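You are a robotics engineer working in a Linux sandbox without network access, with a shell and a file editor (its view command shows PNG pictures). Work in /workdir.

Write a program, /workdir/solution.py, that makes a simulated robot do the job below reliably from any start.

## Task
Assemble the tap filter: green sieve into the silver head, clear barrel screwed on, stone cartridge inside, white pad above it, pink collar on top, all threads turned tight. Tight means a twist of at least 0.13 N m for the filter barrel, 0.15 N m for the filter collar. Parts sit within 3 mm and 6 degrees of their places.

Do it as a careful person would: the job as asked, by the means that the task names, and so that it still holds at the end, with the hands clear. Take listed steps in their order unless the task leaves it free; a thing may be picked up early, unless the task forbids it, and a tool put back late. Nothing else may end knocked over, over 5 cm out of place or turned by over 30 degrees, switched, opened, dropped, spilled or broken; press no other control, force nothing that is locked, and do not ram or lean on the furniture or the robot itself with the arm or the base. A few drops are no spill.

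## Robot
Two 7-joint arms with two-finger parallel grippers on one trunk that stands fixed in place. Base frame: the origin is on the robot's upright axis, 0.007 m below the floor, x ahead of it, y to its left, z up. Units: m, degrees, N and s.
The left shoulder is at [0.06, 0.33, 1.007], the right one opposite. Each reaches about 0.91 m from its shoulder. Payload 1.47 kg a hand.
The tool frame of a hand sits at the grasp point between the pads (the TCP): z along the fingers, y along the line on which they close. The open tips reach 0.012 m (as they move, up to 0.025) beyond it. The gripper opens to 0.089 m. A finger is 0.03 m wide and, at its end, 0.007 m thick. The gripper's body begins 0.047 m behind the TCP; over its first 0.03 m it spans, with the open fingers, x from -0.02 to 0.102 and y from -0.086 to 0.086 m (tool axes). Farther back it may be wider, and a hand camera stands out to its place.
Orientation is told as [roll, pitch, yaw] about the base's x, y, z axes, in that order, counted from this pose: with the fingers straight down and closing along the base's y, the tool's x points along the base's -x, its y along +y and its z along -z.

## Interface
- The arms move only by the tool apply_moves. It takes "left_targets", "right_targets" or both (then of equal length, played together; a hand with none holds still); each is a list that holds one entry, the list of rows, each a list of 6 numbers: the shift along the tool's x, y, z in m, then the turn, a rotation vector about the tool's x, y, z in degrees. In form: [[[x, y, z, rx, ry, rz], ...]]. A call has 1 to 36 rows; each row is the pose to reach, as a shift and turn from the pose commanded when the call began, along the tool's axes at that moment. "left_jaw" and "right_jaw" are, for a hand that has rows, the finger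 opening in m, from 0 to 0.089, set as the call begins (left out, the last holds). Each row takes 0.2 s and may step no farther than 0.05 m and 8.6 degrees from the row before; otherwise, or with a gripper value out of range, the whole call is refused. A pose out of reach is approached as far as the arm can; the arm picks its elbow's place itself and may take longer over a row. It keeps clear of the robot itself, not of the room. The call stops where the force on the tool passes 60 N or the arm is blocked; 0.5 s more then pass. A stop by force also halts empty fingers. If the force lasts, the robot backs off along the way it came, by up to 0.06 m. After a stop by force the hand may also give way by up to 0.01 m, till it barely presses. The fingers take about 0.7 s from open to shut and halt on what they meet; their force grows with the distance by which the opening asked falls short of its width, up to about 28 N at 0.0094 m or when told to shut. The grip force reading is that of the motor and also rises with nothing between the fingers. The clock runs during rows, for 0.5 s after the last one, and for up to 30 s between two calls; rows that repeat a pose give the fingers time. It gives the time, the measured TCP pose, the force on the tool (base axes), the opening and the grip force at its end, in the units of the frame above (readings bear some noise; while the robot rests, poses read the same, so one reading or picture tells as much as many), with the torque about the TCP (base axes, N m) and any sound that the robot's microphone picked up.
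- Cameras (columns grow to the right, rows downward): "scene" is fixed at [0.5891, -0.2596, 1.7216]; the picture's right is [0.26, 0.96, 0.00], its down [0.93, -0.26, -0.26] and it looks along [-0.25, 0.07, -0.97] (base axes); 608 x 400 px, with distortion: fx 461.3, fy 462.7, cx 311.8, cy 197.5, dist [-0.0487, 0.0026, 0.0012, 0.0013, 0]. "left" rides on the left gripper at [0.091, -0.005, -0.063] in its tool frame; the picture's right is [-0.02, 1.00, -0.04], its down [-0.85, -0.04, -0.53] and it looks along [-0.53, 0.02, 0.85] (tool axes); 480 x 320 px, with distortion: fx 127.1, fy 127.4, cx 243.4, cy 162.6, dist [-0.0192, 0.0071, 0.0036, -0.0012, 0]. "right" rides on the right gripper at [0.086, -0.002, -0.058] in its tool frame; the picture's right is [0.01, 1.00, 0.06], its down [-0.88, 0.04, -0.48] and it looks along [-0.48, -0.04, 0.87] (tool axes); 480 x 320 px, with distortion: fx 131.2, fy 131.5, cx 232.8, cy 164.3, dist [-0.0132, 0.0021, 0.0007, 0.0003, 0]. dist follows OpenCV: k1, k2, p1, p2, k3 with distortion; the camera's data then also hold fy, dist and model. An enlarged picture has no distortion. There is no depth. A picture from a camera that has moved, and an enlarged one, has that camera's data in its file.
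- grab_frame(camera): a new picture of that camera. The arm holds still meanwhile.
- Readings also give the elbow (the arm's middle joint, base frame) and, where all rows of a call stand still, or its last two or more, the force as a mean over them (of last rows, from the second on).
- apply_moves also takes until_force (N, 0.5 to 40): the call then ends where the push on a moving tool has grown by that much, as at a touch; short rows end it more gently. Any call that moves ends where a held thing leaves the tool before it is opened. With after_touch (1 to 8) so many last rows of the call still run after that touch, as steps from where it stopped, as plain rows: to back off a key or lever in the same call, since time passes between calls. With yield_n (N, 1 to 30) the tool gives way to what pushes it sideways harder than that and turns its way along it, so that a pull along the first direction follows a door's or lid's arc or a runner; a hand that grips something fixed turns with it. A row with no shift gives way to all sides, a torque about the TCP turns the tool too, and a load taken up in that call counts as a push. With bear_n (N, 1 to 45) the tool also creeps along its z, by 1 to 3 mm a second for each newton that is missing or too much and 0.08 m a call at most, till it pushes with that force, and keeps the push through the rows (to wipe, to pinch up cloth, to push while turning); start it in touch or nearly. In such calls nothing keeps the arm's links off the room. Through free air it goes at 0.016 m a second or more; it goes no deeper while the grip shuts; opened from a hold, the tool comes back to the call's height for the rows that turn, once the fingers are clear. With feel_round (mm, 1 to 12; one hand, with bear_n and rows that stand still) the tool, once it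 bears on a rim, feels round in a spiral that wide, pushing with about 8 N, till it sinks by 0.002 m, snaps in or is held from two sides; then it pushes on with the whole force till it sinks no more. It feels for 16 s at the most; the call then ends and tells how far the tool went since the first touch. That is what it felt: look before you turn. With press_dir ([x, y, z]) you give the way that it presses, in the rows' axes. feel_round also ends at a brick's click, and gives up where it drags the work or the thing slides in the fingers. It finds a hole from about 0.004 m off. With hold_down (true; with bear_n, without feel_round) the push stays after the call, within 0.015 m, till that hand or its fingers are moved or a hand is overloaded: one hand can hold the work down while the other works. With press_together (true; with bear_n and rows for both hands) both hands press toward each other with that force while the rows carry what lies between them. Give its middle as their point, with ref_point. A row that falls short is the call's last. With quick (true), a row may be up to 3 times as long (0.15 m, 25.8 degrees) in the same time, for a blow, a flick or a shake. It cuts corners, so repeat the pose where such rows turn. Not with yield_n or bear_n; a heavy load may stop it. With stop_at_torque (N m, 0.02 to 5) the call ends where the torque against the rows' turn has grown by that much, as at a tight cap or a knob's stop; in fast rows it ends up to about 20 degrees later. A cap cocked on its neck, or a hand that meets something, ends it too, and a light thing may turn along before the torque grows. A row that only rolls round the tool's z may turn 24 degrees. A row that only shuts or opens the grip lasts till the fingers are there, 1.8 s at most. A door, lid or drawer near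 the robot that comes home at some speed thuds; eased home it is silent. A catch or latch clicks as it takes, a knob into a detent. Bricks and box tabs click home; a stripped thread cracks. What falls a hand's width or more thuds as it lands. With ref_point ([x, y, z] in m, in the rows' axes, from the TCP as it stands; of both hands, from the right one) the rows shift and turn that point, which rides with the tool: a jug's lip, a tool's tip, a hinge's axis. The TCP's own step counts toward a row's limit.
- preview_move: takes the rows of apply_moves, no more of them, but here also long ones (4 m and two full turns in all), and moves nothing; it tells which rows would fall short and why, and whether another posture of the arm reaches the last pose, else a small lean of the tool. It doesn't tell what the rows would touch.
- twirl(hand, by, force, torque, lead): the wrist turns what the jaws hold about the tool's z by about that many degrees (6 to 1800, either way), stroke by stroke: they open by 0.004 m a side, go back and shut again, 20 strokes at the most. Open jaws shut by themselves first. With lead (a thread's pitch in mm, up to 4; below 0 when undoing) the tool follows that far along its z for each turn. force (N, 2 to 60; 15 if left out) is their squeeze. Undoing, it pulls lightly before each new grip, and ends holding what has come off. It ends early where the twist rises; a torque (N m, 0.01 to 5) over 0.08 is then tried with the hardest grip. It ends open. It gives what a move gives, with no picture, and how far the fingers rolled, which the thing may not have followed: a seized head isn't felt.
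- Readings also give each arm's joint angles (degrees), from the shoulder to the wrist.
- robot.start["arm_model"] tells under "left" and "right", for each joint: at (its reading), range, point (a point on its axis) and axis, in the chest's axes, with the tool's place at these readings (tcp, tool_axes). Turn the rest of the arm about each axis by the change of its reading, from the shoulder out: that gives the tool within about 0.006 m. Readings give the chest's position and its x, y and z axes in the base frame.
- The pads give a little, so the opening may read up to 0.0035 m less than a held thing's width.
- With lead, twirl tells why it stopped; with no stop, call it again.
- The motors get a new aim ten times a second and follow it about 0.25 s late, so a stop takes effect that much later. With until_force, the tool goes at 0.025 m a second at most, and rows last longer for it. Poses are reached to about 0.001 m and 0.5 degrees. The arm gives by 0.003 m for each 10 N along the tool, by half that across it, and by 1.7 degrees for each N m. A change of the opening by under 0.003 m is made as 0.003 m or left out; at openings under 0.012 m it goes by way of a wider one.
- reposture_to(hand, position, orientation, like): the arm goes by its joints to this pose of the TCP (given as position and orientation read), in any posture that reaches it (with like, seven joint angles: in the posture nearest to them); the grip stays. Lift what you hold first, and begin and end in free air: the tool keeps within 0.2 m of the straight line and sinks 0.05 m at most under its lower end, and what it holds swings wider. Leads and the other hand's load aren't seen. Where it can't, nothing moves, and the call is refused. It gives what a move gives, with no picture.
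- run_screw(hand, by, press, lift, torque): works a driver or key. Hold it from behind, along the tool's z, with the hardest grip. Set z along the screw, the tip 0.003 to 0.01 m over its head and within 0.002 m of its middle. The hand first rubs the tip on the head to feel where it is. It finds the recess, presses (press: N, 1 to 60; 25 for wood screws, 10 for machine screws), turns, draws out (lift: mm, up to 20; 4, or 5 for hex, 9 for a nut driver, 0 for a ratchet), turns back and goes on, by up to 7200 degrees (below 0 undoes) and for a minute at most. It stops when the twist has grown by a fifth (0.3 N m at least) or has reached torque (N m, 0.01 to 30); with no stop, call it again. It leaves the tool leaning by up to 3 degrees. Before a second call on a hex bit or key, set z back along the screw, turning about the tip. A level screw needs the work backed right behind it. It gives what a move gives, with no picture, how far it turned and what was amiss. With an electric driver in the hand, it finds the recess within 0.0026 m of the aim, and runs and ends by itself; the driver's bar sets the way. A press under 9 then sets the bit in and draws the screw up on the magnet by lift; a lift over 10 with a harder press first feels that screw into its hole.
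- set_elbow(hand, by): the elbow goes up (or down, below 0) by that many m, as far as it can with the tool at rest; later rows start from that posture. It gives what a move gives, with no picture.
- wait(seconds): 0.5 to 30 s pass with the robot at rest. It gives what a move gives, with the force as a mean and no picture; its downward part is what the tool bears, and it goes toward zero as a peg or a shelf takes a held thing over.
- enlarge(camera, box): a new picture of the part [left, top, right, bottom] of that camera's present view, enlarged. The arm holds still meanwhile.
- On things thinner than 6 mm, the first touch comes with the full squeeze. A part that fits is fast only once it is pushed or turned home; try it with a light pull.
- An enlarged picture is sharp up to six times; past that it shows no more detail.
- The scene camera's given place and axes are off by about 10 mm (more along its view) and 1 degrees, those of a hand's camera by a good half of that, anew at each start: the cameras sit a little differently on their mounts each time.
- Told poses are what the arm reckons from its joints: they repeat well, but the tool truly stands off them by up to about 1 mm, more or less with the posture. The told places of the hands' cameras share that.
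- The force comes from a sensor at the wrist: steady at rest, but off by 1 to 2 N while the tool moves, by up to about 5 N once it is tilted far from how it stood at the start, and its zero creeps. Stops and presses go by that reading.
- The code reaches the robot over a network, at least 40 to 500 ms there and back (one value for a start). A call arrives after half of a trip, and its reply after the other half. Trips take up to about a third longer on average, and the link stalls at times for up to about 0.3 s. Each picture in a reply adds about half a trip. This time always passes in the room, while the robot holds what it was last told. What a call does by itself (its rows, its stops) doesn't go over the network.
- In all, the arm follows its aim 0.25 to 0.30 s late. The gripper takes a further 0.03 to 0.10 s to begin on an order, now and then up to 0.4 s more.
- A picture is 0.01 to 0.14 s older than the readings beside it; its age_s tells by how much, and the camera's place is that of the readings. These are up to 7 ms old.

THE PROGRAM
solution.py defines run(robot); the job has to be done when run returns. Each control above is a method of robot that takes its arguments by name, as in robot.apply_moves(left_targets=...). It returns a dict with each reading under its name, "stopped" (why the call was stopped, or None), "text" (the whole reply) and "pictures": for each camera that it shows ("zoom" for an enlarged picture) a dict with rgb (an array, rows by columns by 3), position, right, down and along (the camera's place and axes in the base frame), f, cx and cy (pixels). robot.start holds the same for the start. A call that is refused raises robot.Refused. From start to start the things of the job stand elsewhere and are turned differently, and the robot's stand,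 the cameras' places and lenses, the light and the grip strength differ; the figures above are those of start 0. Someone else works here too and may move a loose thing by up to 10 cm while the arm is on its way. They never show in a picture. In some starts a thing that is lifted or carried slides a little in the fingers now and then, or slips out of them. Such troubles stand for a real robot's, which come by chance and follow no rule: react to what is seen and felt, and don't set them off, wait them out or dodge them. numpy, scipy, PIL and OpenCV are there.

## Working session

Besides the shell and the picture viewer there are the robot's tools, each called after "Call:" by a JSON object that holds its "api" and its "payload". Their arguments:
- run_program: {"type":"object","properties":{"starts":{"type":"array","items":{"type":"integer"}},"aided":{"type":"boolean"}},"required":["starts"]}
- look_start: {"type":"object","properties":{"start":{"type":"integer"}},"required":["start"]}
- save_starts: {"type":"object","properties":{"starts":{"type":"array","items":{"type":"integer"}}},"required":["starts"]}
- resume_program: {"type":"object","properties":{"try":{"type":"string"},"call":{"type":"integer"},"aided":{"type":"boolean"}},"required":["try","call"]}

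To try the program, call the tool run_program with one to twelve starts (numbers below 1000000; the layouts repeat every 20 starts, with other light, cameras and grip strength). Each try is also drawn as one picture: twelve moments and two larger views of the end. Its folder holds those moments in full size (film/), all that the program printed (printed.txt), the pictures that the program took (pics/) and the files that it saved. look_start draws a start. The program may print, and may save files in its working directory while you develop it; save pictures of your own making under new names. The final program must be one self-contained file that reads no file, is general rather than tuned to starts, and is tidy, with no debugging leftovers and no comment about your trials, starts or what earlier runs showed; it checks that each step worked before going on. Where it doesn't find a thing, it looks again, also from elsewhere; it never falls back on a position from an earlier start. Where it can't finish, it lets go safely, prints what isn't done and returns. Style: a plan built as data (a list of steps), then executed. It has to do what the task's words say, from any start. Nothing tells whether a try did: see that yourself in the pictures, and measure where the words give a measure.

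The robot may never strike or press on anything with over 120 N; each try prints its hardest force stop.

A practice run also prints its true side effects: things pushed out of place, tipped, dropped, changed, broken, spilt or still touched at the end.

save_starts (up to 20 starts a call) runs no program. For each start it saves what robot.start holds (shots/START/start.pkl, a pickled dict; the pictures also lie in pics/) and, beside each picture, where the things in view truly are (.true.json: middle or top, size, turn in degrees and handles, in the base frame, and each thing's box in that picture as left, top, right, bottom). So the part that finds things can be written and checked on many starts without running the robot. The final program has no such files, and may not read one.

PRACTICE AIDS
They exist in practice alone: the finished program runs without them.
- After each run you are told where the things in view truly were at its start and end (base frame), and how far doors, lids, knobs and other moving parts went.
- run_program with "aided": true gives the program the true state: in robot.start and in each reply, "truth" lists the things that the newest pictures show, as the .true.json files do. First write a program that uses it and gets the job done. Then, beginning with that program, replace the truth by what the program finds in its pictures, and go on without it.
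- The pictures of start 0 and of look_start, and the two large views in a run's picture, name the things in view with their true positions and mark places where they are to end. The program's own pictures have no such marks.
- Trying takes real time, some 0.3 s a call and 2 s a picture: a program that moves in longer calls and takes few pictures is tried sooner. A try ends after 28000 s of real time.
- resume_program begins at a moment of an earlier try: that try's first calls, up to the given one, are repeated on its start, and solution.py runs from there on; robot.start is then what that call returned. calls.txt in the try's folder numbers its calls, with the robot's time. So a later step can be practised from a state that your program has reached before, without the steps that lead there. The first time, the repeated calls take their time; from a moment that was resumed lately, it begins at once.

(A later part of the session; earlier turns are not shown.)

View /workdir/tmp/sc0.png

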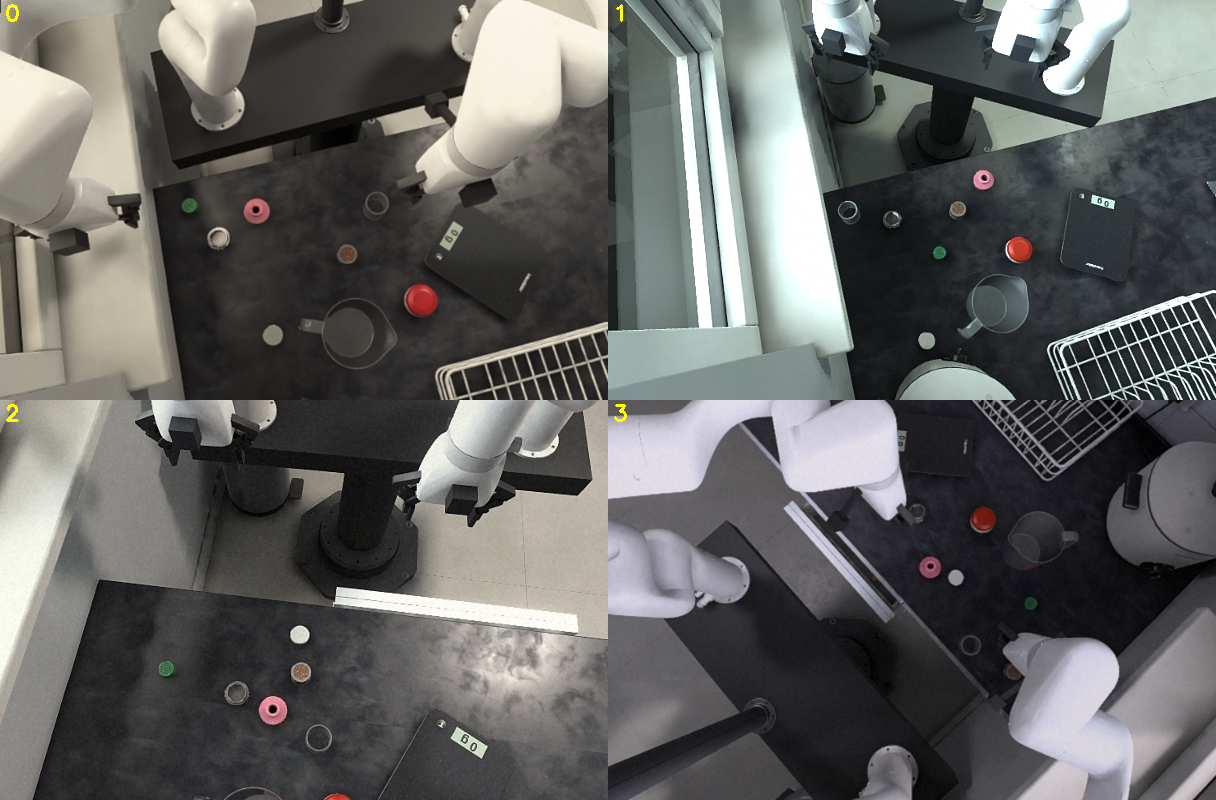

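View /workdir/tmp/sc1.png

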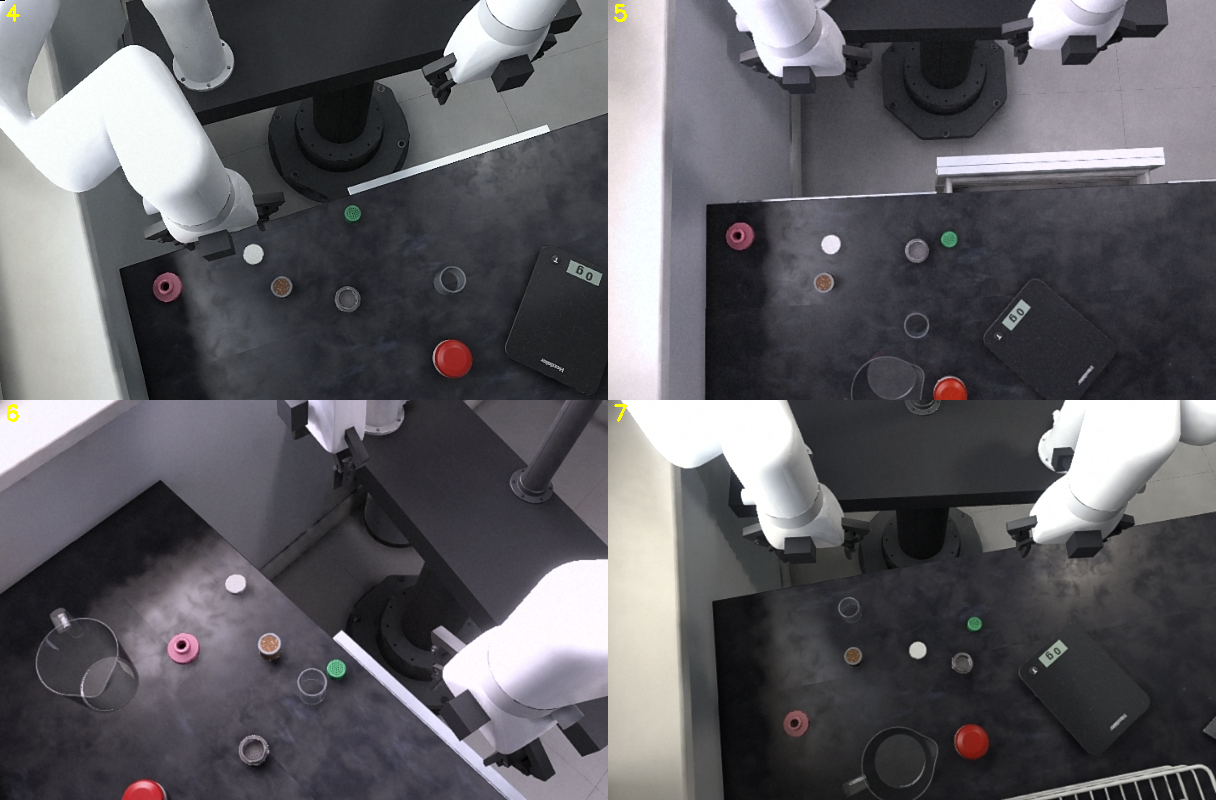

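View /workdir/tmp/sc2.png

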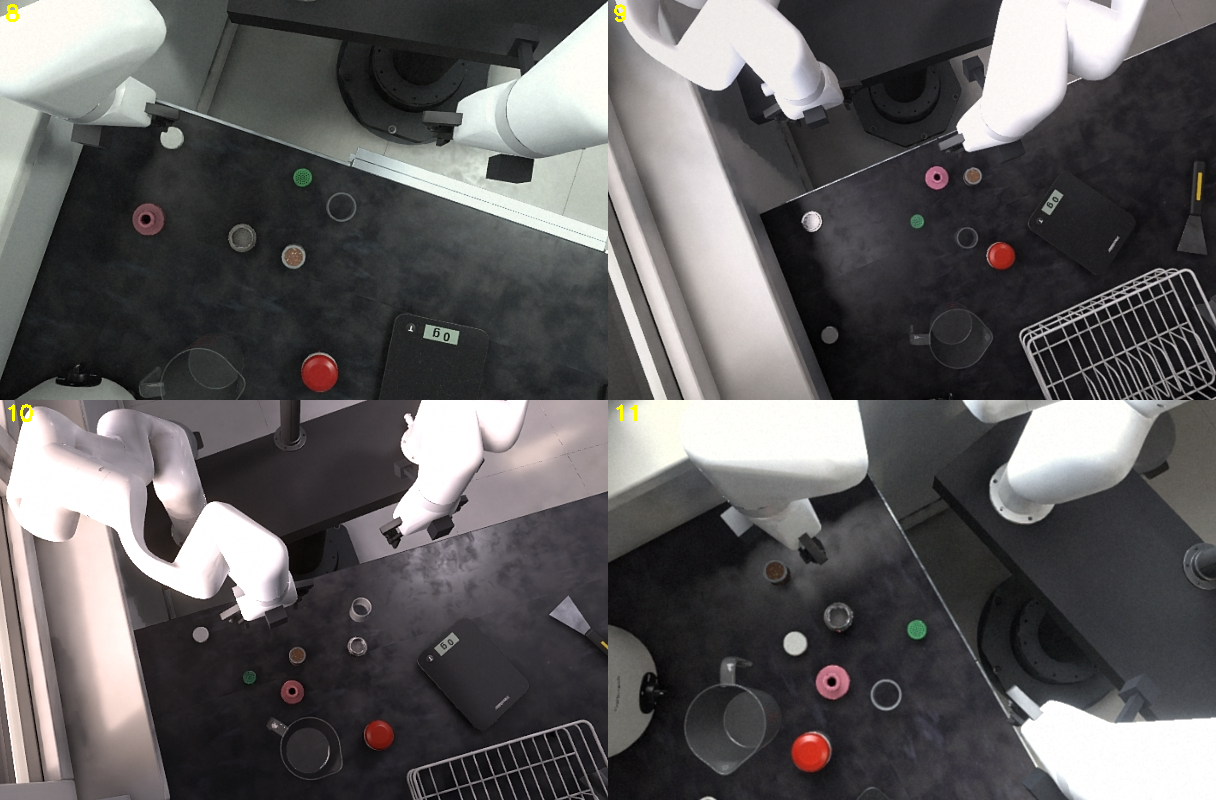

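View /workdir/tmp/sc3.png

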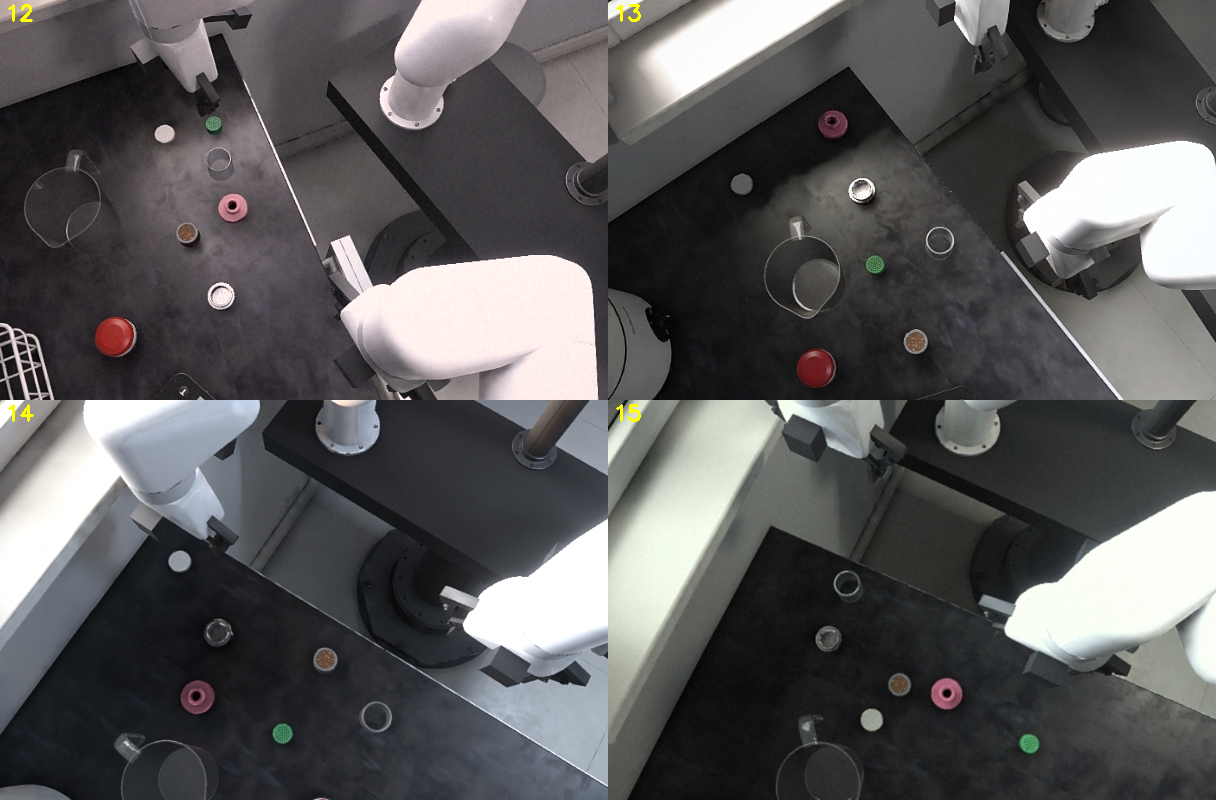

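View /workdir/tmp/sc4.png

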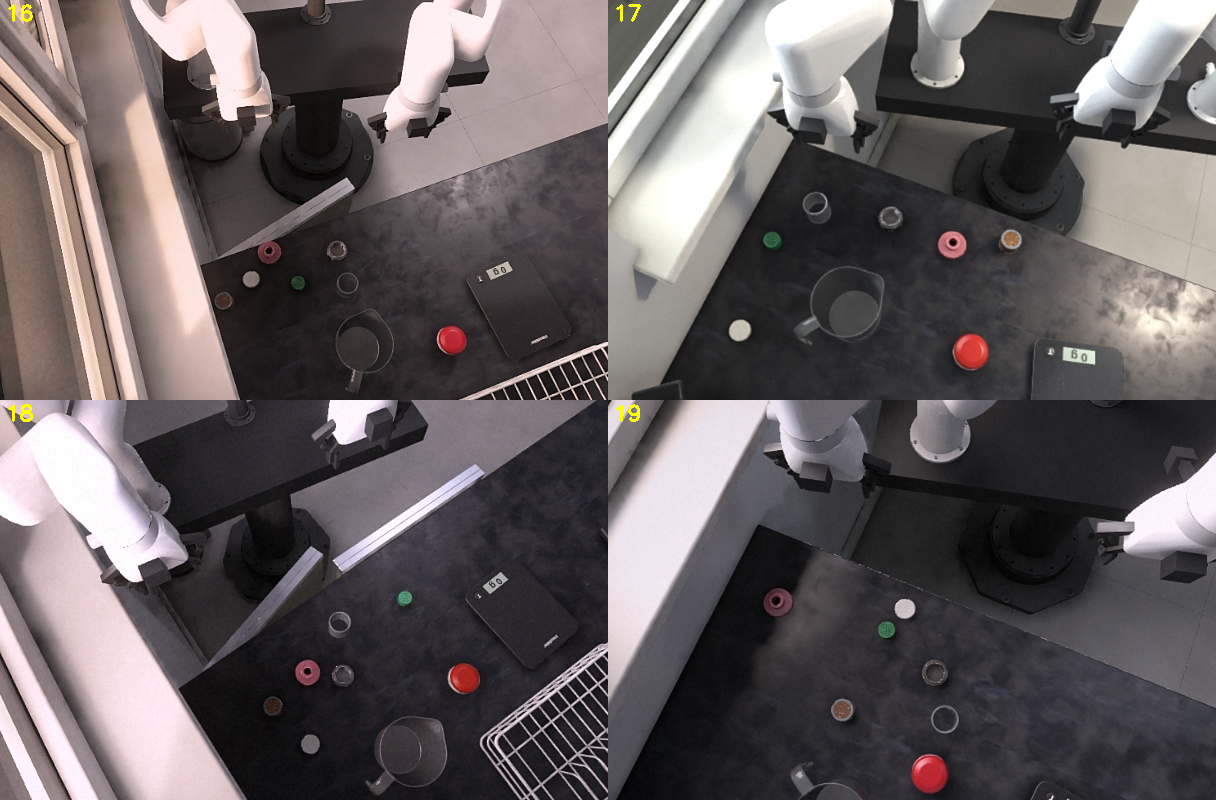

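```bash
cd /workdir; python3 -c "
import pickle, json
for s in range(20):
    d=pickle.load(open(f'shots/{s}/start.pkl','rb'))
    print('---',s,d['left_position'],d['left_orientation'],d['right_position'],d['right_orientation'],d['pictures']['scene']['position'],d['pictures']['scene']['along'],d['chest position'])
    th={}
    for c in ['left','right','scene']:
        for t in json.load(open(f'shots/{s}/pics/000_{c}.true.json'))['things']:
            th.setdefault(t['name'],[t,''])[1]+=c[0]
    for n in sorted(th):
        t,c=th[n]
        if 'size' in t: print('  %-18s'%n,t['centre'],t['size'],t['yaw'],t['tilt'],t['foot_top_z'],c)
"
```

```text
--- 0 [0.4628, -0.0077, 1.0829] [0.0, 0.0, 0.0] [0.3847, -0.5121, 1.0815] [0.0, 0.0, 0.0] [ 0.5891 -0.2596  1.7216] [-0.2512  0.0688 -0.9655] [0.0001, 0.0001, 1.007]
  filter barrel      [0.403, -0.054, 0.784] [0.046, 0.046, 0.054] -112.0 0 [0.757, 0.811] lrs
  filter collar      [0.34, -0.301, 0.77] [0.053, 0.053, 0.026] -56.0 0 [0.757, 0.783] lrs
  filter head        [0.377, -0.393, 0.77] [0.048, 0.048, 0.025] -4.0 0 [0.757, 0.782] lrs
  filter pad         [0.598, -0.332, 0.763] [0.039, 0.039, 0.011] 31.0 0 [0.757, 0.768] lrs
  filter sieve       [0.29, -0.438, 0.767] [0.032, 0.032, 0.02] 91.0 0 [0.757, 0.778] lrs
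  kitchen scale      [0.572, 0.138, 0.766] [0.17, 0.22, 0.018] -50.0 0 [0.757, 0.775] lrs
  kitchen timer      [0.615, -0.03, 0.774] [0.062, 0.062, 0.034] -76.0 0 [0.757, 0.792] lrs
  measuring jug      [0.629, -0.194, 0.83] [0.173, 0.12, 0.145] -115.0 0 [0.757, 0.902] lrs
  stone cartridge    [0.485, -0.142, 0.774] [0.04, 0.04, 0.033] 43.0 0 [0.757, 0.79] lrs
--- 1 [0.3654, 0.1406, 1.0962] [0.0, 0.0, 0.0] [0.4273, -0.1775, 1.0686] [0.0, 0.0, 0.0] [0.8767 0.0897 1.6955] [-0.2907 -0.0936 -0.9522] [0.0001, 0.0, 1.007]
  filter barrel      [0.672, -0.137, 0.785] [0.046, 0.046, 0.054] 105.0 0 [0.758, 0.812] lrs
  filter collar      [0.471, 0.174, 0.771] [0.053, 0.053, 0.026] -17.0 0 [0.758, 0.784] lrs
  filter head        [0.651, -0.027, 0.77] [0.048, 0.048, 0.025] 16.0 0 [0.758, 0.783] lrs
  filter pad         [0.909, 0.144, 0.763] [0.04, 0.04, 0.011] -138.0 0 [0.758, 0.769] lrs
  filter sieve       [0.699, 0.114, 0.768] [0.032, 0.032, 0.02] 161.0 0 [0.758, 0.778] lrs
  stone cartridge    [0.578, 0.128, 0.774] [0.04, 0.04, 0.033] -36.0 0 [0.758, 0.791] lrs
--- 2 [0.4592, 0.0526, 1.0034] [0.2, -0.2, -0.4] [0.4337, -0.3117, 1.0528] [0.0, 0.0, 0.0] [ 0.8777 -0.1187  1.6201] [-0.3665 -0.0463 -0.9293] [-0.0, 0.0001, 1.007]
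  filter barrel      [0.796, -0.095, 0.782] [0.042, 0.042, 0.049] 78.0 0 [0.757, 0.806] lrs
  filter collar      [0.754, -0.181, 0.769] [0.049, 0.049, 0.024] -51.0 0 [0.757, 0.781] lrs
  filter head        [0.732, -0.25, 0.768] [0.044, 0.044, 0.023] 110.0 0 [0.757, 0.78] lrs
  filter pad         [0.606, -0.149, 0.762] [0.036, 0.036, 0.01] -90.0 0 [0.757, 0.767] lrs
  filter sieve       [0.703, -0.386, 0.766] [0.029, 0.029, 0.019] -71.0 0 [0.757, 0.776] lrs
  stone cartridge    [0.683, -0.138, 0.772] [0.037, 0.037, 0.03] 92.0 0 [0.757, 0.787] lrs
--- 3 [0.4513, 0.1027, 1.0347] [0.0, 0.0, -0.1] [0.4458, -0.2937, 1.0014] [0.0, 0.0, 0.0] [ 0.3153 -0.1293  1.7016] [ 0.0895  0.0982 -0.9911] [-0.0001, 0.0001, 1.007]
  filter barrel      [0.413, -0.229, 0.784] [0.045, 0.045, 0.053] 120.0 0 [0.757, 0.81] lrs
  filter collar      [0.479, -0.018, 0.77] [0.052, 0.052, 0.026] 162.0 0 [0.757, 0.783] lrs
  filter head        [0.553, 0.112, 0.769] [0.047, 0.047, 0.025] 63.0 0 [0.757, 0.782] lrs
  filter pad         [0.509, -0.083, 0.762] [0.039, 0.039, 0.011] 91.0 0 [0.757, 0.768] lrs
  filter sieve       [0.601, -0.261, 0.767] [0.031, 0.031, 0.02] 49.0 0 [0.757, 0.777] lrs
  kitchen scale      [0.715, 0.225, 0.766] [0.17, 0.22, 0.018] -139.0 0 [0.757, 0.775] lrs
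  kitchen timer      [0.655, -0.024, 0.774] [0.062, 0.062, 0.034] -71.0 0 [0.757, 0.791] lrs
  measuring jug      [0.696, -0.159, 0.829] [0.173, 0.12, 0.145] -39.0 0 [0.757, 0.902] lrs
  stone cartridge    [0.448, -0.351, 0.773] [0.039, 0.039, 0.033] -84.0 0 [0.757, 0.79] lrs
--- 4 [0.3889, 0.0425, 1.0599] [0.0, 0.1, 0.0] [0.4861, -0.331, 1.0311] [-0.1, 0.0, 0.0] [ 0.661  -0.2414  1.6829] [-0.2551  0.0722 -0.9642] [0.0, 0.0001, 1.0068]
  filter barrel      [0.617, 0.001, 0.766] [0.044, 0.044, 0.051] -74.0 0 [0.74, 0.791] lrs
  filter collar      [0.49, -0.491, 0.752] [0.051, 0.051, 0.025] -160.0 0 [0.74, 0.765] lrs
  filter head        [0.598, -0.181, 0.752] [0.045, 0.045, 0.024] 126.0 0 [0.74, 0.764] lrs
  filter pad         [0.473, -0.325, 0.745] [0.038, 0.038, 0.01] -117.0 0 [0.74, 0.751] lrs
  filter sieve       [0.451, -0.128, 0.75] [0.03, 0.03, 0.019] 116.0 0 [0.74, 0.759] lrs
  measuring jug      [0.837, -0.252, 0.813] [0.173, 0.12, 0.145] -133.0 0 [0.74, 0.885] lrs
  stone cartridge    [0.547, -0.289, 0.756] [0.038, 0.038, 0.032] -3.0 0 [0.74, 0.772] lrs
--- 5 [0.3759, 0.1092, 1.0941] [0.1, 0.1, 0.0] [0.4005, -0.2315, 1.0801] [0.0, 0.0, 0.0] [ 0.6601 -0.0807  1.7687] [-0.0951  0.0027 -0.9955] [0.0, 0.0, 1.0069]
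  filter barrel      [0.789, -0.102, 0.781] [0.046, 0.046, 0.053] -43.0 0 [0.754, 0.807] lrs
  filter collar      [0.609, -0.457, 0.767] [0.053, 0.053, 0.026] 23.0 0 [0.754, 0.78] lrs
  filter head        [0.646, -0.099, 0.766] [0.047, 0.047, 0.025] 168.0 0 [0.754, 0.779] lrs
  filter pad         [0.63, -0.272, 0.759] [0.039, 0.039, 0.011] -33.0 0 [0.754, 0.765] lrs
  filter sieve       [0.625, -0.034, 0.764] [0.031, 0.031, 0.02] 95.0 0 [0.754, 0.774] lrs
  stone cartridge    [0.705, -0.282, 0.77] [0.039, 0.039, 0.033] 20.0 0 [0.754, 0.787] lrs
--- 6 [0.4337, 0.3121, 1.0443] [0.0, 0.0, 0.1] [0.3872, -0.0593, 1.0696] [0.0, -0.1, 0.0] [0.6558 0.3342 1.6178] [-0.2231 -0.3669 -0.9031] [-0.0, -0.0001, 1.007]
  filter barrel      [0.513, 0.128, 0.767] [0.045, 0.045, 0.053] 155.0 0 [0.741, 0.794] lrs
  filter collar      [0.663, -0.05, 0.754] [0.052, 0.052, 0.025] 60.0 0 [0.741, 0.766] lrs
  filter head        [0.644, 0.165, 0.753] [0.047, 0.047, 0.024] -54.0 0 [0.741, 0.765] lrs
  filter pad         [0.526, -0.113, 0.746] [0.039, 0.039, 0.011] 86.0 0 [0.741, 0.752] lrs
  filter sieve       [0.46, 0.121, 0.751] [0.031, 0.031, 0.02] -179.0 0 [0.741, 0.761] lrs
  kitchen scale      [0.69, 0.366, 0.75] [0.17, 0.22, 0.018] -109.0 0 [0.741, 0.759] lrs
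  stone cartridge    [0.536, 0.029, 0.757] [0.039, 0.039, 0.032] -126.0 0 [0.741, 0.773] lrs
--- 7 [0.4343, 0.1593, 1.0646] [0.0, 0.0, 0.0] [0.4186, -0.1975, 1.0535] [0.0, 0.0, 0.0] [ 0.7061 -0.0668  1.695 ] [-0.3075  0.0255 -0.9512] [0.0, -0.0001, 1.0071]
  filter barrel      [0.437, -0.183, 0.77] [0.041, 0.041, 0.048] 112.0 0 [0.746, 0.795] lrs
  filter collar      [0.657, -0.294, 0.758] [0.047, 0.047, 0.023] 36.0 0 [0.746, 0.769] lrs
  filter head        [0.558, 0.04, 0.757] [0.043, 0.043, 0.022] 33.0 0 [0.746, 0.769] lrs
  filter pad         [0.526, -0.048, 0.751] [0.035, 0.035, 0.01] 107.0 0 [0.746, 0.756] lrs
  filter sieve       [0.478, 0.073, 0.755] [0.028, 0.028, 0.018] -144.0 0 [0.746, 0.765] lrs
  kitchen scale      [0.617, 0.276, 0.755] [0.17, 0.22, 0.018] -53.0 0 [0.746, 0.764] lrs
  kitchen timer      [0.71, 0.041, 0.764] [0.062, 0.062, 0.034] -51.0 0 [0.746, 0.781] lrs
  measuring jug      [0.743, -0.108, 0.819] [0.173, 0.12, 0.145] -68.0 0 [0.746, 0.891] lrs
  stone cartridge    [0.534, -0.178, 0.761] [0.036, 0.036, 0.03] 41.0 0 [0.746, 0.776] lrs
--- 8 [0.3869, -0.06, 1.0914] [0.0, 0.0, 0.0] [0.4162, -0.5065, 1.0155] [0.0, 0.0, 0.0] [ 0.4989 -0.2575  1.7104] [-0.0509 -0.008  -0.9987] [0.0, -0.0, 1.0071]
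  filter barrel      [0.489, -0.196, 0.777] [0.048, 0.048, 0.056] -37.0 0 [0.749, 0.805] lrs
  filter collar      [0.567, -0.533, 0.763] [0.055, 0.055, 0.027] -68.0 0 [0.749, 0.776] lrs
  filter head        [0.571, -0.359, 0.762] [0.05, 0.05, 0.026] 16.0 0 [0.749, 0.775] lrs
  filter pad         [0.415, -0.517, 0.755] [0.041, 0.041, 0.011] -150.0 0 [0.749, 0.76] lrs
  filter sieve       [0.448, -0.271, 0.76] [0.033, 0.033, 0.021] -113.0 0 [0.749, 0.77] lrs
  stone cartridge    [0.588, -0.264, 0.766] [0.041, 0.041, 0.035] -120.0 0 [0.749, 0.784] lrs
--- 9 [0.4626, -0.0062, 1.1045] [-0.1, -0.1, 0.0] [0.2975, -0.254, 1.0227] [0.1, 0.0, -0.2] [ 0.5654 -0.1749  1.7959] [-0.0836  0.0304 -0.996 ] [-0.0001, 0.0, 1.007]
  filter barrel      [0.624, -0.057, 0.786] [0.047, 0.047, 0.055] -179.0 0 [0.759, 0.813] lrs
  filter collar      [0.466, -0.071, 0.772] [0.054, 0.054, 0.026] -52.0 0 [0.759, 0.785] lrs
  filter head        [0.464, -0.389, 0.771] [0.048, 0.048, 0.025] 101.0 0 [0.759, 0.784] lrs
  filter pad         [0.731, -0.436, 0.764] [0.04, 0.04, 0.011] 70.0 0 [0.759, 0.77] lrs
  filter sieve       [0.549, -0.152, 0.769] [0.032, 0.032, 0.021] 3.0 0 [0.759, 0.779] lrs
  kitchen timer      [0.69, 0.002, 0.776] [0.062, 0.062, 0.034] -75.0 0 [0.759, 0.793] lrs
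  stone cartridge    [0.493, 0.01, 0.775] [0.04, 0.04, 0.034] -131.0 0 [0.759, 0.792] lrs
--- 10 [0.387, 0.0593, 1.0684] [0.0, 0.0, -0.1] [0.4203, -0.2571, 1.0414] [0.0, 0.0, -0.1] [ 0.6851 -0.3295  1.9801] [-0.2947  0.1229 -0.9477] [-0.0001, 0.0001, 1.0072]
  filter barrel      [0.427, -0.037, 0.782] [0.044, 0.044, 0.052] -16.0 0 [0.756, 0.808] lrs
  filter collar      [0.543, -0.258, 0.768] [0.051, 0.051, 0.025] -50.0 0 [0.756, 0.781] lrs
  filter head        [0.503, -0.077, 0.768] [0.046, 0.046, 0.024] 68.0 0 [0.756, 0.78] lrs
  filter pad         [0.335, -0.409, 0.761] [0.038, 0.038, 0.01] 69.0 0 [0.756, 0.766] lrs
  filter sieve       [0.475, -0.338, 0.766] [0.03, 0.03, 0.02] -8.0 0 [0.756, 0.775] lrs
  kitchen scale      [0.66, 0.144, 0.765] [0.17, 0.22, 0.018] -73.0 0 [0.756, 0.774] lrs
  kitchen timer      [0.704, -0.122, 0.773] [0.062, 0.062, 0.034] -122.0 0 [0.756, 0.79] lrs
  measuring jug      [0.662, -0.283, 0.828] [0.173, 0.12, 0.145] -145.0 0 [0.756, 0.901] lrs
  stone cartridge    [0.472, -0.216, 0.772] [0.038, 0.038, 0.032] -42.0 0 [0.756, 0.788] lrs
--- 11 [0.3887, -0.0483, 1.0759] [0.0, 0.1, 0.1] [0.4422, -0.4636, 1.0042] [0.0, 0.0, 0.0] [ 0.4769 -0.1985  1.6686] [-0.1063 -0.1208 -0.987 ] [-0.0001, -0.0001, 1.0067]
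  filter barrel      [0.496, -0.214, 0.777] [0.048, 0.048, 0.056] -146.0 0 [0.749, 0.805] lrs
  filter collar      [0.553, -0.291, 0.762] [0.055, 0.055, 0.027] -36.0 0 [0.749, 0.776] lrs
  filter head        [0.472, -0.371, 0.762] [0.05, 0.05, 0.026] -142.0 0 [0.749, 0.775] lrs
  filter pad         [0.559, -0.386, 0.755] [0.041, 0.041, 0.011] 109.0 0 [0.749, 0.76] lrs
  filter sieve       [0.383, -0.264, 0.76] [0.033, 0.033, 0.021] -112.0 0 [0.749, 0.77] lrs
  kitchen timer      [0.649, -0.225, 0.766] [0.062, 0.062, 0.034] -127.0 0 [0.749, 0.783] lrs
  measuring jug      [0.69, -0.347, 0.821] [0.173, 0.12, 0.145] -129.0 0 [0.749, 0.894] lrs
  rice cooker lid    [0.876, -0.551, 0.956] [0.231, 0.227, 0.061] -132.0 0 [0.926, 0.986] lrs
  stone cartridge    [0.503, -0.502, 0.766] [0.041, 0.041, 0.035] 117.0 0 [0.749, 0.783] lrs
--- 12 [0.4615, -0.0251, 1.0465] [-0.2, 0.2, 0.1] [0.4379, -0.468, 0.9929] [0.0, 0.0, -0.1] [ 0.5681 -0.0634  1.6639] [-0.1887 -0.2652 -0.9455] [0.0001, -0.0001, 1.007]
  filter barrel      [0.444, -0.424, 0.773] [0.044, 0.044, 0.052] -114.0 0 [0.747, 0.798] lrs
  filter collar      [0.469, -0.347, 0.759] [0.051, 0.051, 0.025] -129.0 0 [0.747, 0.772] lrs
  filter head        [0.574, -0.226, 0.759] [0.046, 0.046, 0.024] 112.0 0 [0.747, 0.771] lrs
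  filter pad         [0.492, -0.544, 0.752] [0.038, 0.038, 0.01] -24.0 0 [0.747, 0.757] lrs
  filter sieve       [0.407, -0.504, 0.756] [0.03, 0.03, 0.019] 52.0 0 [0.747, 0.766] lrs
  kitchen scale      [0.777, -0.057, 0.756] [0.17, 0.22, 0.018] -75.0 0 [0.747, 0.765] lrs
  kitchen timer      [0.749, -0.265, 0.764] [0.062, 0.062, 0.034] -152.0 0 [0.747, 0.781] lrs
  measuring jug      [0.684, -0.476, 0.819] [0.173, 0.12, 0.145] -129.0 0 [0.747, 0.892] lrs
  stone cartridge    [0.561, -0.349, 0.763] [0.038, 0.038, 0.032] 154.0 0 [0.747, 0.778] lrs
--- 13 [0.4522, 0.0968, 0.9895] [0.0, 0.0, -0.1] [0.4161, -0.2033, 1.0828] [0.0, 0.0, -0.1] [0.6807 0.1406 1.7161] [-0.1449 -0.2681 -0.9524] [-0.0, -0.0001, 1.0071]
  filter barrel      [0.549, -0.017, 0.776] [0.048, 0.048, 0.056] 89.0 0 [0.748, 0.804] lrs
  filter collar      [0.615, -0.332, 0.761] [0.055, 0.055, 0.027] -121.0 0 [0.748, 0.775] lrs
  filter head        [0.626, -0.178, 0.761] [0.049, 0.049, 0.026] -54.0 0 [0.748, 0.774] lrs
  filter pad         [0.823, -0.303, 0.754] [0.041, 0.041, 0.011] 64.0 0 [0.748, 0.759] lrs
  filter sieve       [0.668, -0.041, 0.759] [0.033, 0.033, 0.021] -113.0 0 [0.748, 0.769] lrs
  kitchen scale      [0.745, 0.277, 0.757] [0.17, 0.22, 0.018] -102.0 0 [0.748, 0.766] lrs
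  kitchen timer      [0.835, 0.073, 0.765] [0.062, 0.062, 0.034] -114.0 0 [0.748, 0.782] lrs
  measuring jug      [0.772, -0.072, 0.82] [0.173, 0.12, 0.145] -106.0 0 [0.748, 0.893] lrs
  stone cartridge    [0.669, 0.114, 0.765] [0.041, 0.041, 0.034] 105.0 0 [0.748, 0.782] lrs
--- 14 [0.3865, 0.0632, 1.0598] [0.0, 0.0, 0.0] [0.4447, -0.3483, 0.9855] [0.1, -0.1, 0.0] [ 0.5948 -0.0436  1.675 ] [-0.213  -0.1407 -0.9669] [-0.0, 0.0002, 1.007]
  filter barrel      [0.504, 0.009, 0.771] [0.046, 0.046, 0.054] 133.0 0 [0.744, 0.798] lrs
  filter collar      [0.639, -0.258, 0.757] [0.053, 0.053, 0.026] 141.0 0 [0.744, 0.77] lrs
  filter head        [0.532, -0.293, 0.756] [0.048, 0.048, 0.025] 167.0 0 [0.744, 0.769] lrs
  filter pad         [0.464, -0.431, 0.749] [0.039, 0.039, 0.011] 69.0 0 [0.744, 0.755] lrs
  filter sieve       [0.609, -0.104, 0.754] [0.032, 0.032, 0.02] 154.0 0 [0.744, 0.764] lrs
  kitchen timer      [0.682, 0.021, 0.761] [0.062, 0.062, 0.034] -126.0 0 [0.744, 0.778] lrs
  measuring jug      [0.753, -0.208, 0.816] [0.173, 0.12, 0.145] -95.0 0 [0.744, 0.889] lrs
  stone cartridge    [0.47, -0.112, 0.76] [0.04, 0.04, 0.033] -125.0 0 [0.744, 0.777] lrs
--- 15 [0.4556, -0.0809, 1.0356] [0.0, 0.0, 0.1] [0.3664, -0.3889, 1.0975] [0.1, 0.0, 0.0] [ 0.5912 -0.1764  1.6466] [-0.2036 -0.1049 -0.9734] [0.0, 0.0002, 1.007]
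  filter barrel      [0.452, -0.377, 0.773] [0.043, 0.043, 0.05] -11.0 0 [0.748, 0.799] lrs
  filter collar      [0.539, -0.144, 0.76] [0.049, 0.049, 0.024] -146.0 0 [0.748, 0.772] lrs
  filter head        [0.547, -0.367, 0.76] [0.044, 0.044, 0.023] 152.0 0 [0.748, 0.771] lrs
  filter pad         [0.635, -0.238, 0.753] [0.037, 0.037, 0.01] -73.0 0 [0.748, 0.758] lrs
  filter sieve       [0.551, 0.013, 0.758] [0.03, 0.03, 0.019] -112.0 0 [0.748, 0.767] lrs
  kitchen timer      [0.748, -0.116, 0.766] [0.062, 0.062, 0.034] -93.0 0 [0.748, 0.783] lrs
  measuring jug      [0.733, -0.263, 0.821] [0.173, 0.12, 0.145] -138.0 0 [0.748, 0.893] lrs
  stone cartridge    [0.562, -0.222, 0.764] [0.037, 0.037, 0.031] -36.0 0 [0.748, 0.779] lrs
--- 16 [0.4497, 0.1101, 0.9893] [0.0, 0.0, -0.1] [0.4093, -0.2144, 1.0403] [-0.1, 0.1, 0.2] [ 0.946  -0.1761  1.9663] [-0.3435  0.0451 -0.9381] [-0.0001, -0.0, 1.0069]
  filter barrel      [0.723, -0.042, 0.771] [0.047, 0.047, 0.056] 50.0 0 [0.743, 0.799] lrs
  filter collar      [0.613, -0.217, 0.756] [0.055, 0.055, 0.027] 89.0 0 [0.743, 0.77] lrs
  filter head        [0.632, -0.051, 0.756] [0.049, 0.049, 0.026] 129.0 0 [0.743, 0.769] lrs
  filter pad         [0.674, -0.268, 0.749] [0.041, 0.041, 0.011] -158.0 0 [0.743, 0.754] lrs
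  filter sieve       [0.7, -0.156, 0.754] [0.033, 0.033, 0.021] -91.0 0 [0.743, 0.764] lrs
  stone cartridge    [0.721, -0.335, 0.76] [0.041, 0.041, 0.034] -161.0 0 [0.743, 0.777] lrs
--- 17 [0.3878, -0.0587, 1.0623] [0.0, 0.0, 0.0] [0.4295, -0.4754, 1.0089] [0.1, 0.0, -0.2] [ 0.8122 -0.2881  1.7444] [-0.3762 -0.0526 -0.925 ] [0.0001, 0.0001, 1.0069]
  filter barrel      [0.467, -0.527, 0.774] [0.047, 0.047, 0.055] -3.0 0 [0.746, 0.801] lrs
  filter collar      [0.499, -0.246, 0.76] [0.054, 0.054, 0.026] -117.0 0 [0.746, 0.773] lrs
  filter head        [0.462, -0.378, 0.759] [0.048, 0.048, 0.025] 81.0 0 [0.746, 0.772] lrs
  filter pad         [0.727, -0.627, 0.752] [0.04, 0.04, 0.011] -108.0 0 [0.746, 0.757] lrs
  filter sieve       [0.544, -0.606, 0.757] [0.032, 0.032, 0.021] 36.0 0 [0.746, 0.767] lrs
  measuring jug      [0.676, -0.426, 0.819] [0.173, 0.12, 0.145] -50.0 0 [0.746, 0.891] lrs
  stone cartridge    [0.479, -0.131, 0.763] [0.04, 0.04, 0.034] 57.0 0 [0.746, 0.78] lrs
--- 18 [0.3812, 0.0905, 1.0801] [-0.1, 0.0, 0.0] [0.43, -0.2956, 1.0202] [0.0, 0.0, -0.1] [ 0.784  -0.1836  1.6675] [-0.2873  0.1332 -0.9485] [0.0, 0.0001, 1.007]
  filter barrel      [0.585, -0.032, 0.785] [0.045, 0.045, 0.053] -44.0 0 [0.758, 0.811] lrs
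  filter collar      [0.647, -0.14, 0.771] [0.052, 0.052, 0.026] 6.0 0 [0.758, 0.784] lrs
  filter head        [0.688, -0.074, 0.77] [0.047, 0.047, 0.025] -30.0 0 [0.758, 0.783] lrs
  filter pad         [0.786, -0.198, 0.763] [0.039, 0.039, 0.011] -70.0 0 [0.758, 0.769] lrs
  filter sieve       [0.59, 0.136, 0.768] [0.031, 0.031, 0.02] -119.0 0 [0.758, 0.778] lrs
  stone cartridge    [0.683, -0.237, 0.774] [0.039, 0.039, 0.033] 58.0 0 [0.758, 0.791] lrs
--- 19 [0.391, -0.0311, 1.0827] [-0.1, 0.0, 0.1] [0.3171, -0.461, 1.0104] [0.0, -0.3, -0.1] [ 0.6338 -0.3021  1.7096] [-0.209  -0.0341 -0.9773] [-0.0001, -0.0, 1.0068]
  filter barrel      [0.629, -0.241, 0.778] [0.045, 0.045, 0.053] -55.0 0 [0.751, 0.804] lrs
  filter collar      [0.463, -0.581, 0.764] [0.052, 0.052, 0.026] -44.0 0 [0.751, 0.777] lrs
  filter head        [0.55, -0.269, 0.763] [0.047, 0.047, 0.024] 1.0 0 [0.751, 0.776] lrs
  filter pad         [0.439, -0.342, 0.757] [0.039, 0.039, 0.011] -97.0 0 [0.751, 0.762] lrs
  filter sieve       [0.485, -0.369, 0.761] [0.031, 0.031, 0.02] -173.0 0 [0.751, 0.771] lrs
  stone cartridge    [0.641, -0.421, 0.767] [0.039, 0.039, 0.033] 49.0 0 [0.751, 0.784] lrs
```

```bash
cd /workdir; cat > solution.py <<'EOF'
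import numpy as np, cv2
from scipy.spatial.transform import Rotation as Rot
R0=np.diag([-1.,1,-1])
def ori(o): return Rot.from_euler('xyz',o,degrees=True).as_matrix()@R0
def run(robot):
    print([a for a in dir(robot) if not a.startswith('__')])
    s=robot.start
    T={t['name']:t for t in s['truth']} if isinstance(s['truth'],list) else s['truth']
    print(T)
    cam=s['pictures']['scene']
    last=[s]
    def proj(cam,p):
        d=np.array(p)-cam['position']
        z=d@cam['along']
        return np.array([cam['cx']+cam['f']*(d@cam['right'])/z,cam['cy']+cam['f']*(d@cam['down'])/z])
    names=['filter head','filter sieve','filter barrel','stone cartridge','filter pad','filter collar']
    for n in names:
        u=proj(cam,T[n]['centre'])
        r=robot.enlarge(camera='scene',box=[int(u[0]-30),int(u[1]-20),int(u[0]+30),int(u[1]+20)])
        print(n,{k:(v if k!='rgb' else v.shape) for k,v in r['pictures']['zoom'].items()})
    print(r['text'])
    def go(h,p,R,**kw):
        p0=np.array(last[0][h+'_position']);Ra=ori(last[0][h+'_orientation'])
        d=Ra.T@(np.array(p)-p0);rv=Rot.from_matrix(Ra.T@R).as_rotvec(degrees=True)
        n=int(max(1,np.ceil(np.linalg.norm(d)/0.04),np.ceil(np.linalg.norm(rv)/8)))
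        rows=[list(np.r_[d,rv]*(i+1)/n) for i in range(n)]
        r=robot.apply_moves(**{h+'_targets':[rows]},**kw)
        last[0]=r
        print(r['text'],list(r['pictures']))
        return r
    for n in names[2:]+names[:1]:
        c=np.array(T[n]['centre'])
        yaw=-60 if n in('filter head','filter collar') else 0
        if n=='filter pad': yaw=-40
        R=ori([0,0,yaw])
        p=np.array(last[0]['left_position']);p[2]=0.98
        go('left',p,ori(last[0]['left_orientation']))
        go('left',[c[0],c[1],0.98],R)
        r=go('left',[c[0],c[1],0.85 if n!='filter pad' else 0.88],R)
        hc=r['pictures']['left']
        u=proj(hc,c)
        r=robot.enlarge(camera='left',box=[int(u[0]-45),int(u[1]-35),int(u[0]+45),int(u[1]+35)])
        print(n,{k:(v if k!='rgb' else v.shape) for k,v in r['pictures']['zoom'].items()})
    u=proj(hc,T['filter sieve']['centre'])
    r=robot.enlarge(camera='left',box=[int(u[0]-45),int(u[1]-35),int(u[0]+45),int(u[1]+35)])
EOF
```

```text
(no output)
```

Call:
{"api": "run_program", "payload": {"starts": [0], "aided": true}}

```text
start 0: the program crashed; ended at 9 s after 9 calls; force stops 0; side effects: none; picture: runs/002_start0/film.png
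truly, at the start (base frame, m): filter head middle [0.377, -0.393, 0.77], turned -4.0 degrees; filter sieve middle [0.29, -0.438, 0.767], turned 91.0 degrees; stone cartridge middle [0.485, -0.142, 0.774], turned 43.0 degrees; filter pad middle [0.598, -0.332, 0.763], turned 31.0 degrees; filter barrel middle [0.403, -0.054, 0.784], turned -112.0 degrees; filter collar middle [0.34, -0.301, 0.77], turned -56.0 degrees; dial middle [0.615, -0.03, 0.805], turned to 0.0 degrees (shut 0.0, open 355.0); kitchen scale tare button middle [0.542, 0.041, 0.776], slid to -0.0 (shut 0.0, open 0.002); kitchen timer middle [0.615, -0.03, 0.774], turned -76.0 degrees; measuring jug middle [0.629, -0.194, 0.83], turned -115.0 degrees; kitchen scale middle [0.572, 0.138, 0.766], turned -50.0 degrees
truly, at the end (base frame, m): filter head middle [0.377, -0.393, 0.77], turned -4.0 degrees; filter sieve middle [0.29, -0.438, 0.767], turned 91.0 degrees; stone cartridge middle [0.485, -0.142, 0.774], turned 43.0 degrees; filter pad middle [0.598, -0.332, 0.763], turned 31.0 degrees; filter barrel middle [0.403, -0.054, 0.784], turned -112.0 degrees; filter collar middle [0.34, -0.301, 0.77], turned -56.0 degrees; kitchen scale tare button middle [0.542, 0.041, 0.776], slid to -0.0 (shut 0.0, open 0.002); dial middle [0.615, -0.03, 0.805], turned to 0.0 degrees (shut 0.0, open 355.0); kitchen timer middle [0.615, -0.03, 0.774], turned -76.0 degrees; measuring jug middle [0.629, -0.194, 0.83], turned -115.0 degrees; kitchen scale middle [0.572, 0.138, 0.766], turned -50.0 degrees; top drawer middle [0.456, 0.206, 0.627], slid to 0.0 (shut 0.0, open 0.38)
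truly, parts that move: dial turns from 0 (shut) to 355 (open) degrees: 0 at the start, 0 to 0 on the way, 0 at the end; kitchen scale tare button slides from 0 (shut) to 2 (open) mm: -0 at the start, -0 to -0 on the way, -0 at the end; top drawer slides from 0 (shut) to 380 (open) mm: 0 at the start, 0 to 0 on the way, 0 at the end
nger_gap: 0.0888
left_gripper_force: 0.1
left_joint angles: [30.7, 10.3, 10.1, 102.3, -1.9, 67.6, -138.6]
left_elbow: [0.1439, 0.269, 1.2862]
right_position: [0.3846, -0.512, 1.0815]
right_orientation: [0.0, 0.0, 0.0]
right_force: [0.0, 0.0, 0.0]
right_torque: [-0.01, 0.0, 0.0]
right_finger_gap: 0.0888
right_gripper_force: 0.0
right_joint angles: [-62.4, -23.5, 26.3, 118.4, 10.3, 83.0, 140.7]
right_elbow: [0.046, -0.2539, 1.2942]
left joints allow a turn about the tool's z of: [40.0, -320.0]
chest position: [0.0, 0.0001, 1.007]
chest axes: [[1.0, 0.0, 0.0001], [0.0, 1.0, 0.0], [-0.0001, 0.0, 1.0]] []
time_s: 6.8
left_position: [0.4039, -0.0533, 0.9794]
left_orientation: [0.0, -0.2, 0.1]
left_force: [0.4, 0.2, 0.0]
left_torque: [-0.02, 0.05, 0.01]
left_finger_gap: 0.0888
left_gripper_force: 0.0
left_joint angles: [35.3, 8.3, 13.8, 105.1, -2.3, 66.8, -130.1]
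left_elbow: [0.1289, 0.2661, 1.2899]
right_position: [0.3849, -0.512, 1.0814]
right_orientation: [0.0, 0.0, 0.0]
right_force: [0.2, -0.1, -0.1]
right_torque: [0.01, 0.02, 0.0]
right_finger_gap: 0.0888
right_gripper_force: 0.1
right_joint angles: [-62.4, -23.5, 26.3, 118.4, 10.3, 83.0, 140.7]
right_elbow: [0.046, -0.2539, 1.2942]
left joints allow a turn about the tool's z of: [40.0, -310.0]
chest position: [0.0002, 0.0001, 1.007]
chest axes: [[1.0, 0.0, -0.0001], [0.0, 1.0, 0.0], [0.0001, 0.0, 1.0]] []
time_s: 8.6
left_position: [0.4025, -0.0543, 0.8506]
left_orientation: [0.0, 0.0, 0.0]
left_force: [0.3, 0.1, 0.1]
left_torque: [-0.01, 0.05, 0.0]
left_finger_gap: 0.0888
left_gripper_force: 0.0
left_joint angles: [35.2, 17.2, 13.8, 115.9, -5.5, 47.5, -127.8]
left_elbow: [0.163, 0.242, 1.2721]
right_position: [0.3848, -0.5119, 1.0815]
right_orientation: [0.0, 0.0, 0.0]
right_force: [0.0, 0.0, 0.0]
right_torque: [-0.01, 0.0, 0.0]
right_finger_gap: 0.0888
right_gripper_force: 0.1
right_joint angles: [-62.4, -23.5, 26.3, 118.4, 10.3, 82.9, 140.7]
right_elbow: [0.046, -0.2539, 1.2942]
left joints allow a turn about the tool's z of: [50.0, -340.0]
chest position: [0.0001, 0.0001, 1.007]
chest axes: [[1.0, 0.0, 0.0], [0.0, 1.0, 0.0], [0.0, 0.0, 1.0]] []
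Traceback (most recent call last):
  File "solution.py", line 40, in run
    hc=r['pictures']['left']
       ~~~~~~~~~~~~~^^^^^^^^
KeyError: 'left'
```

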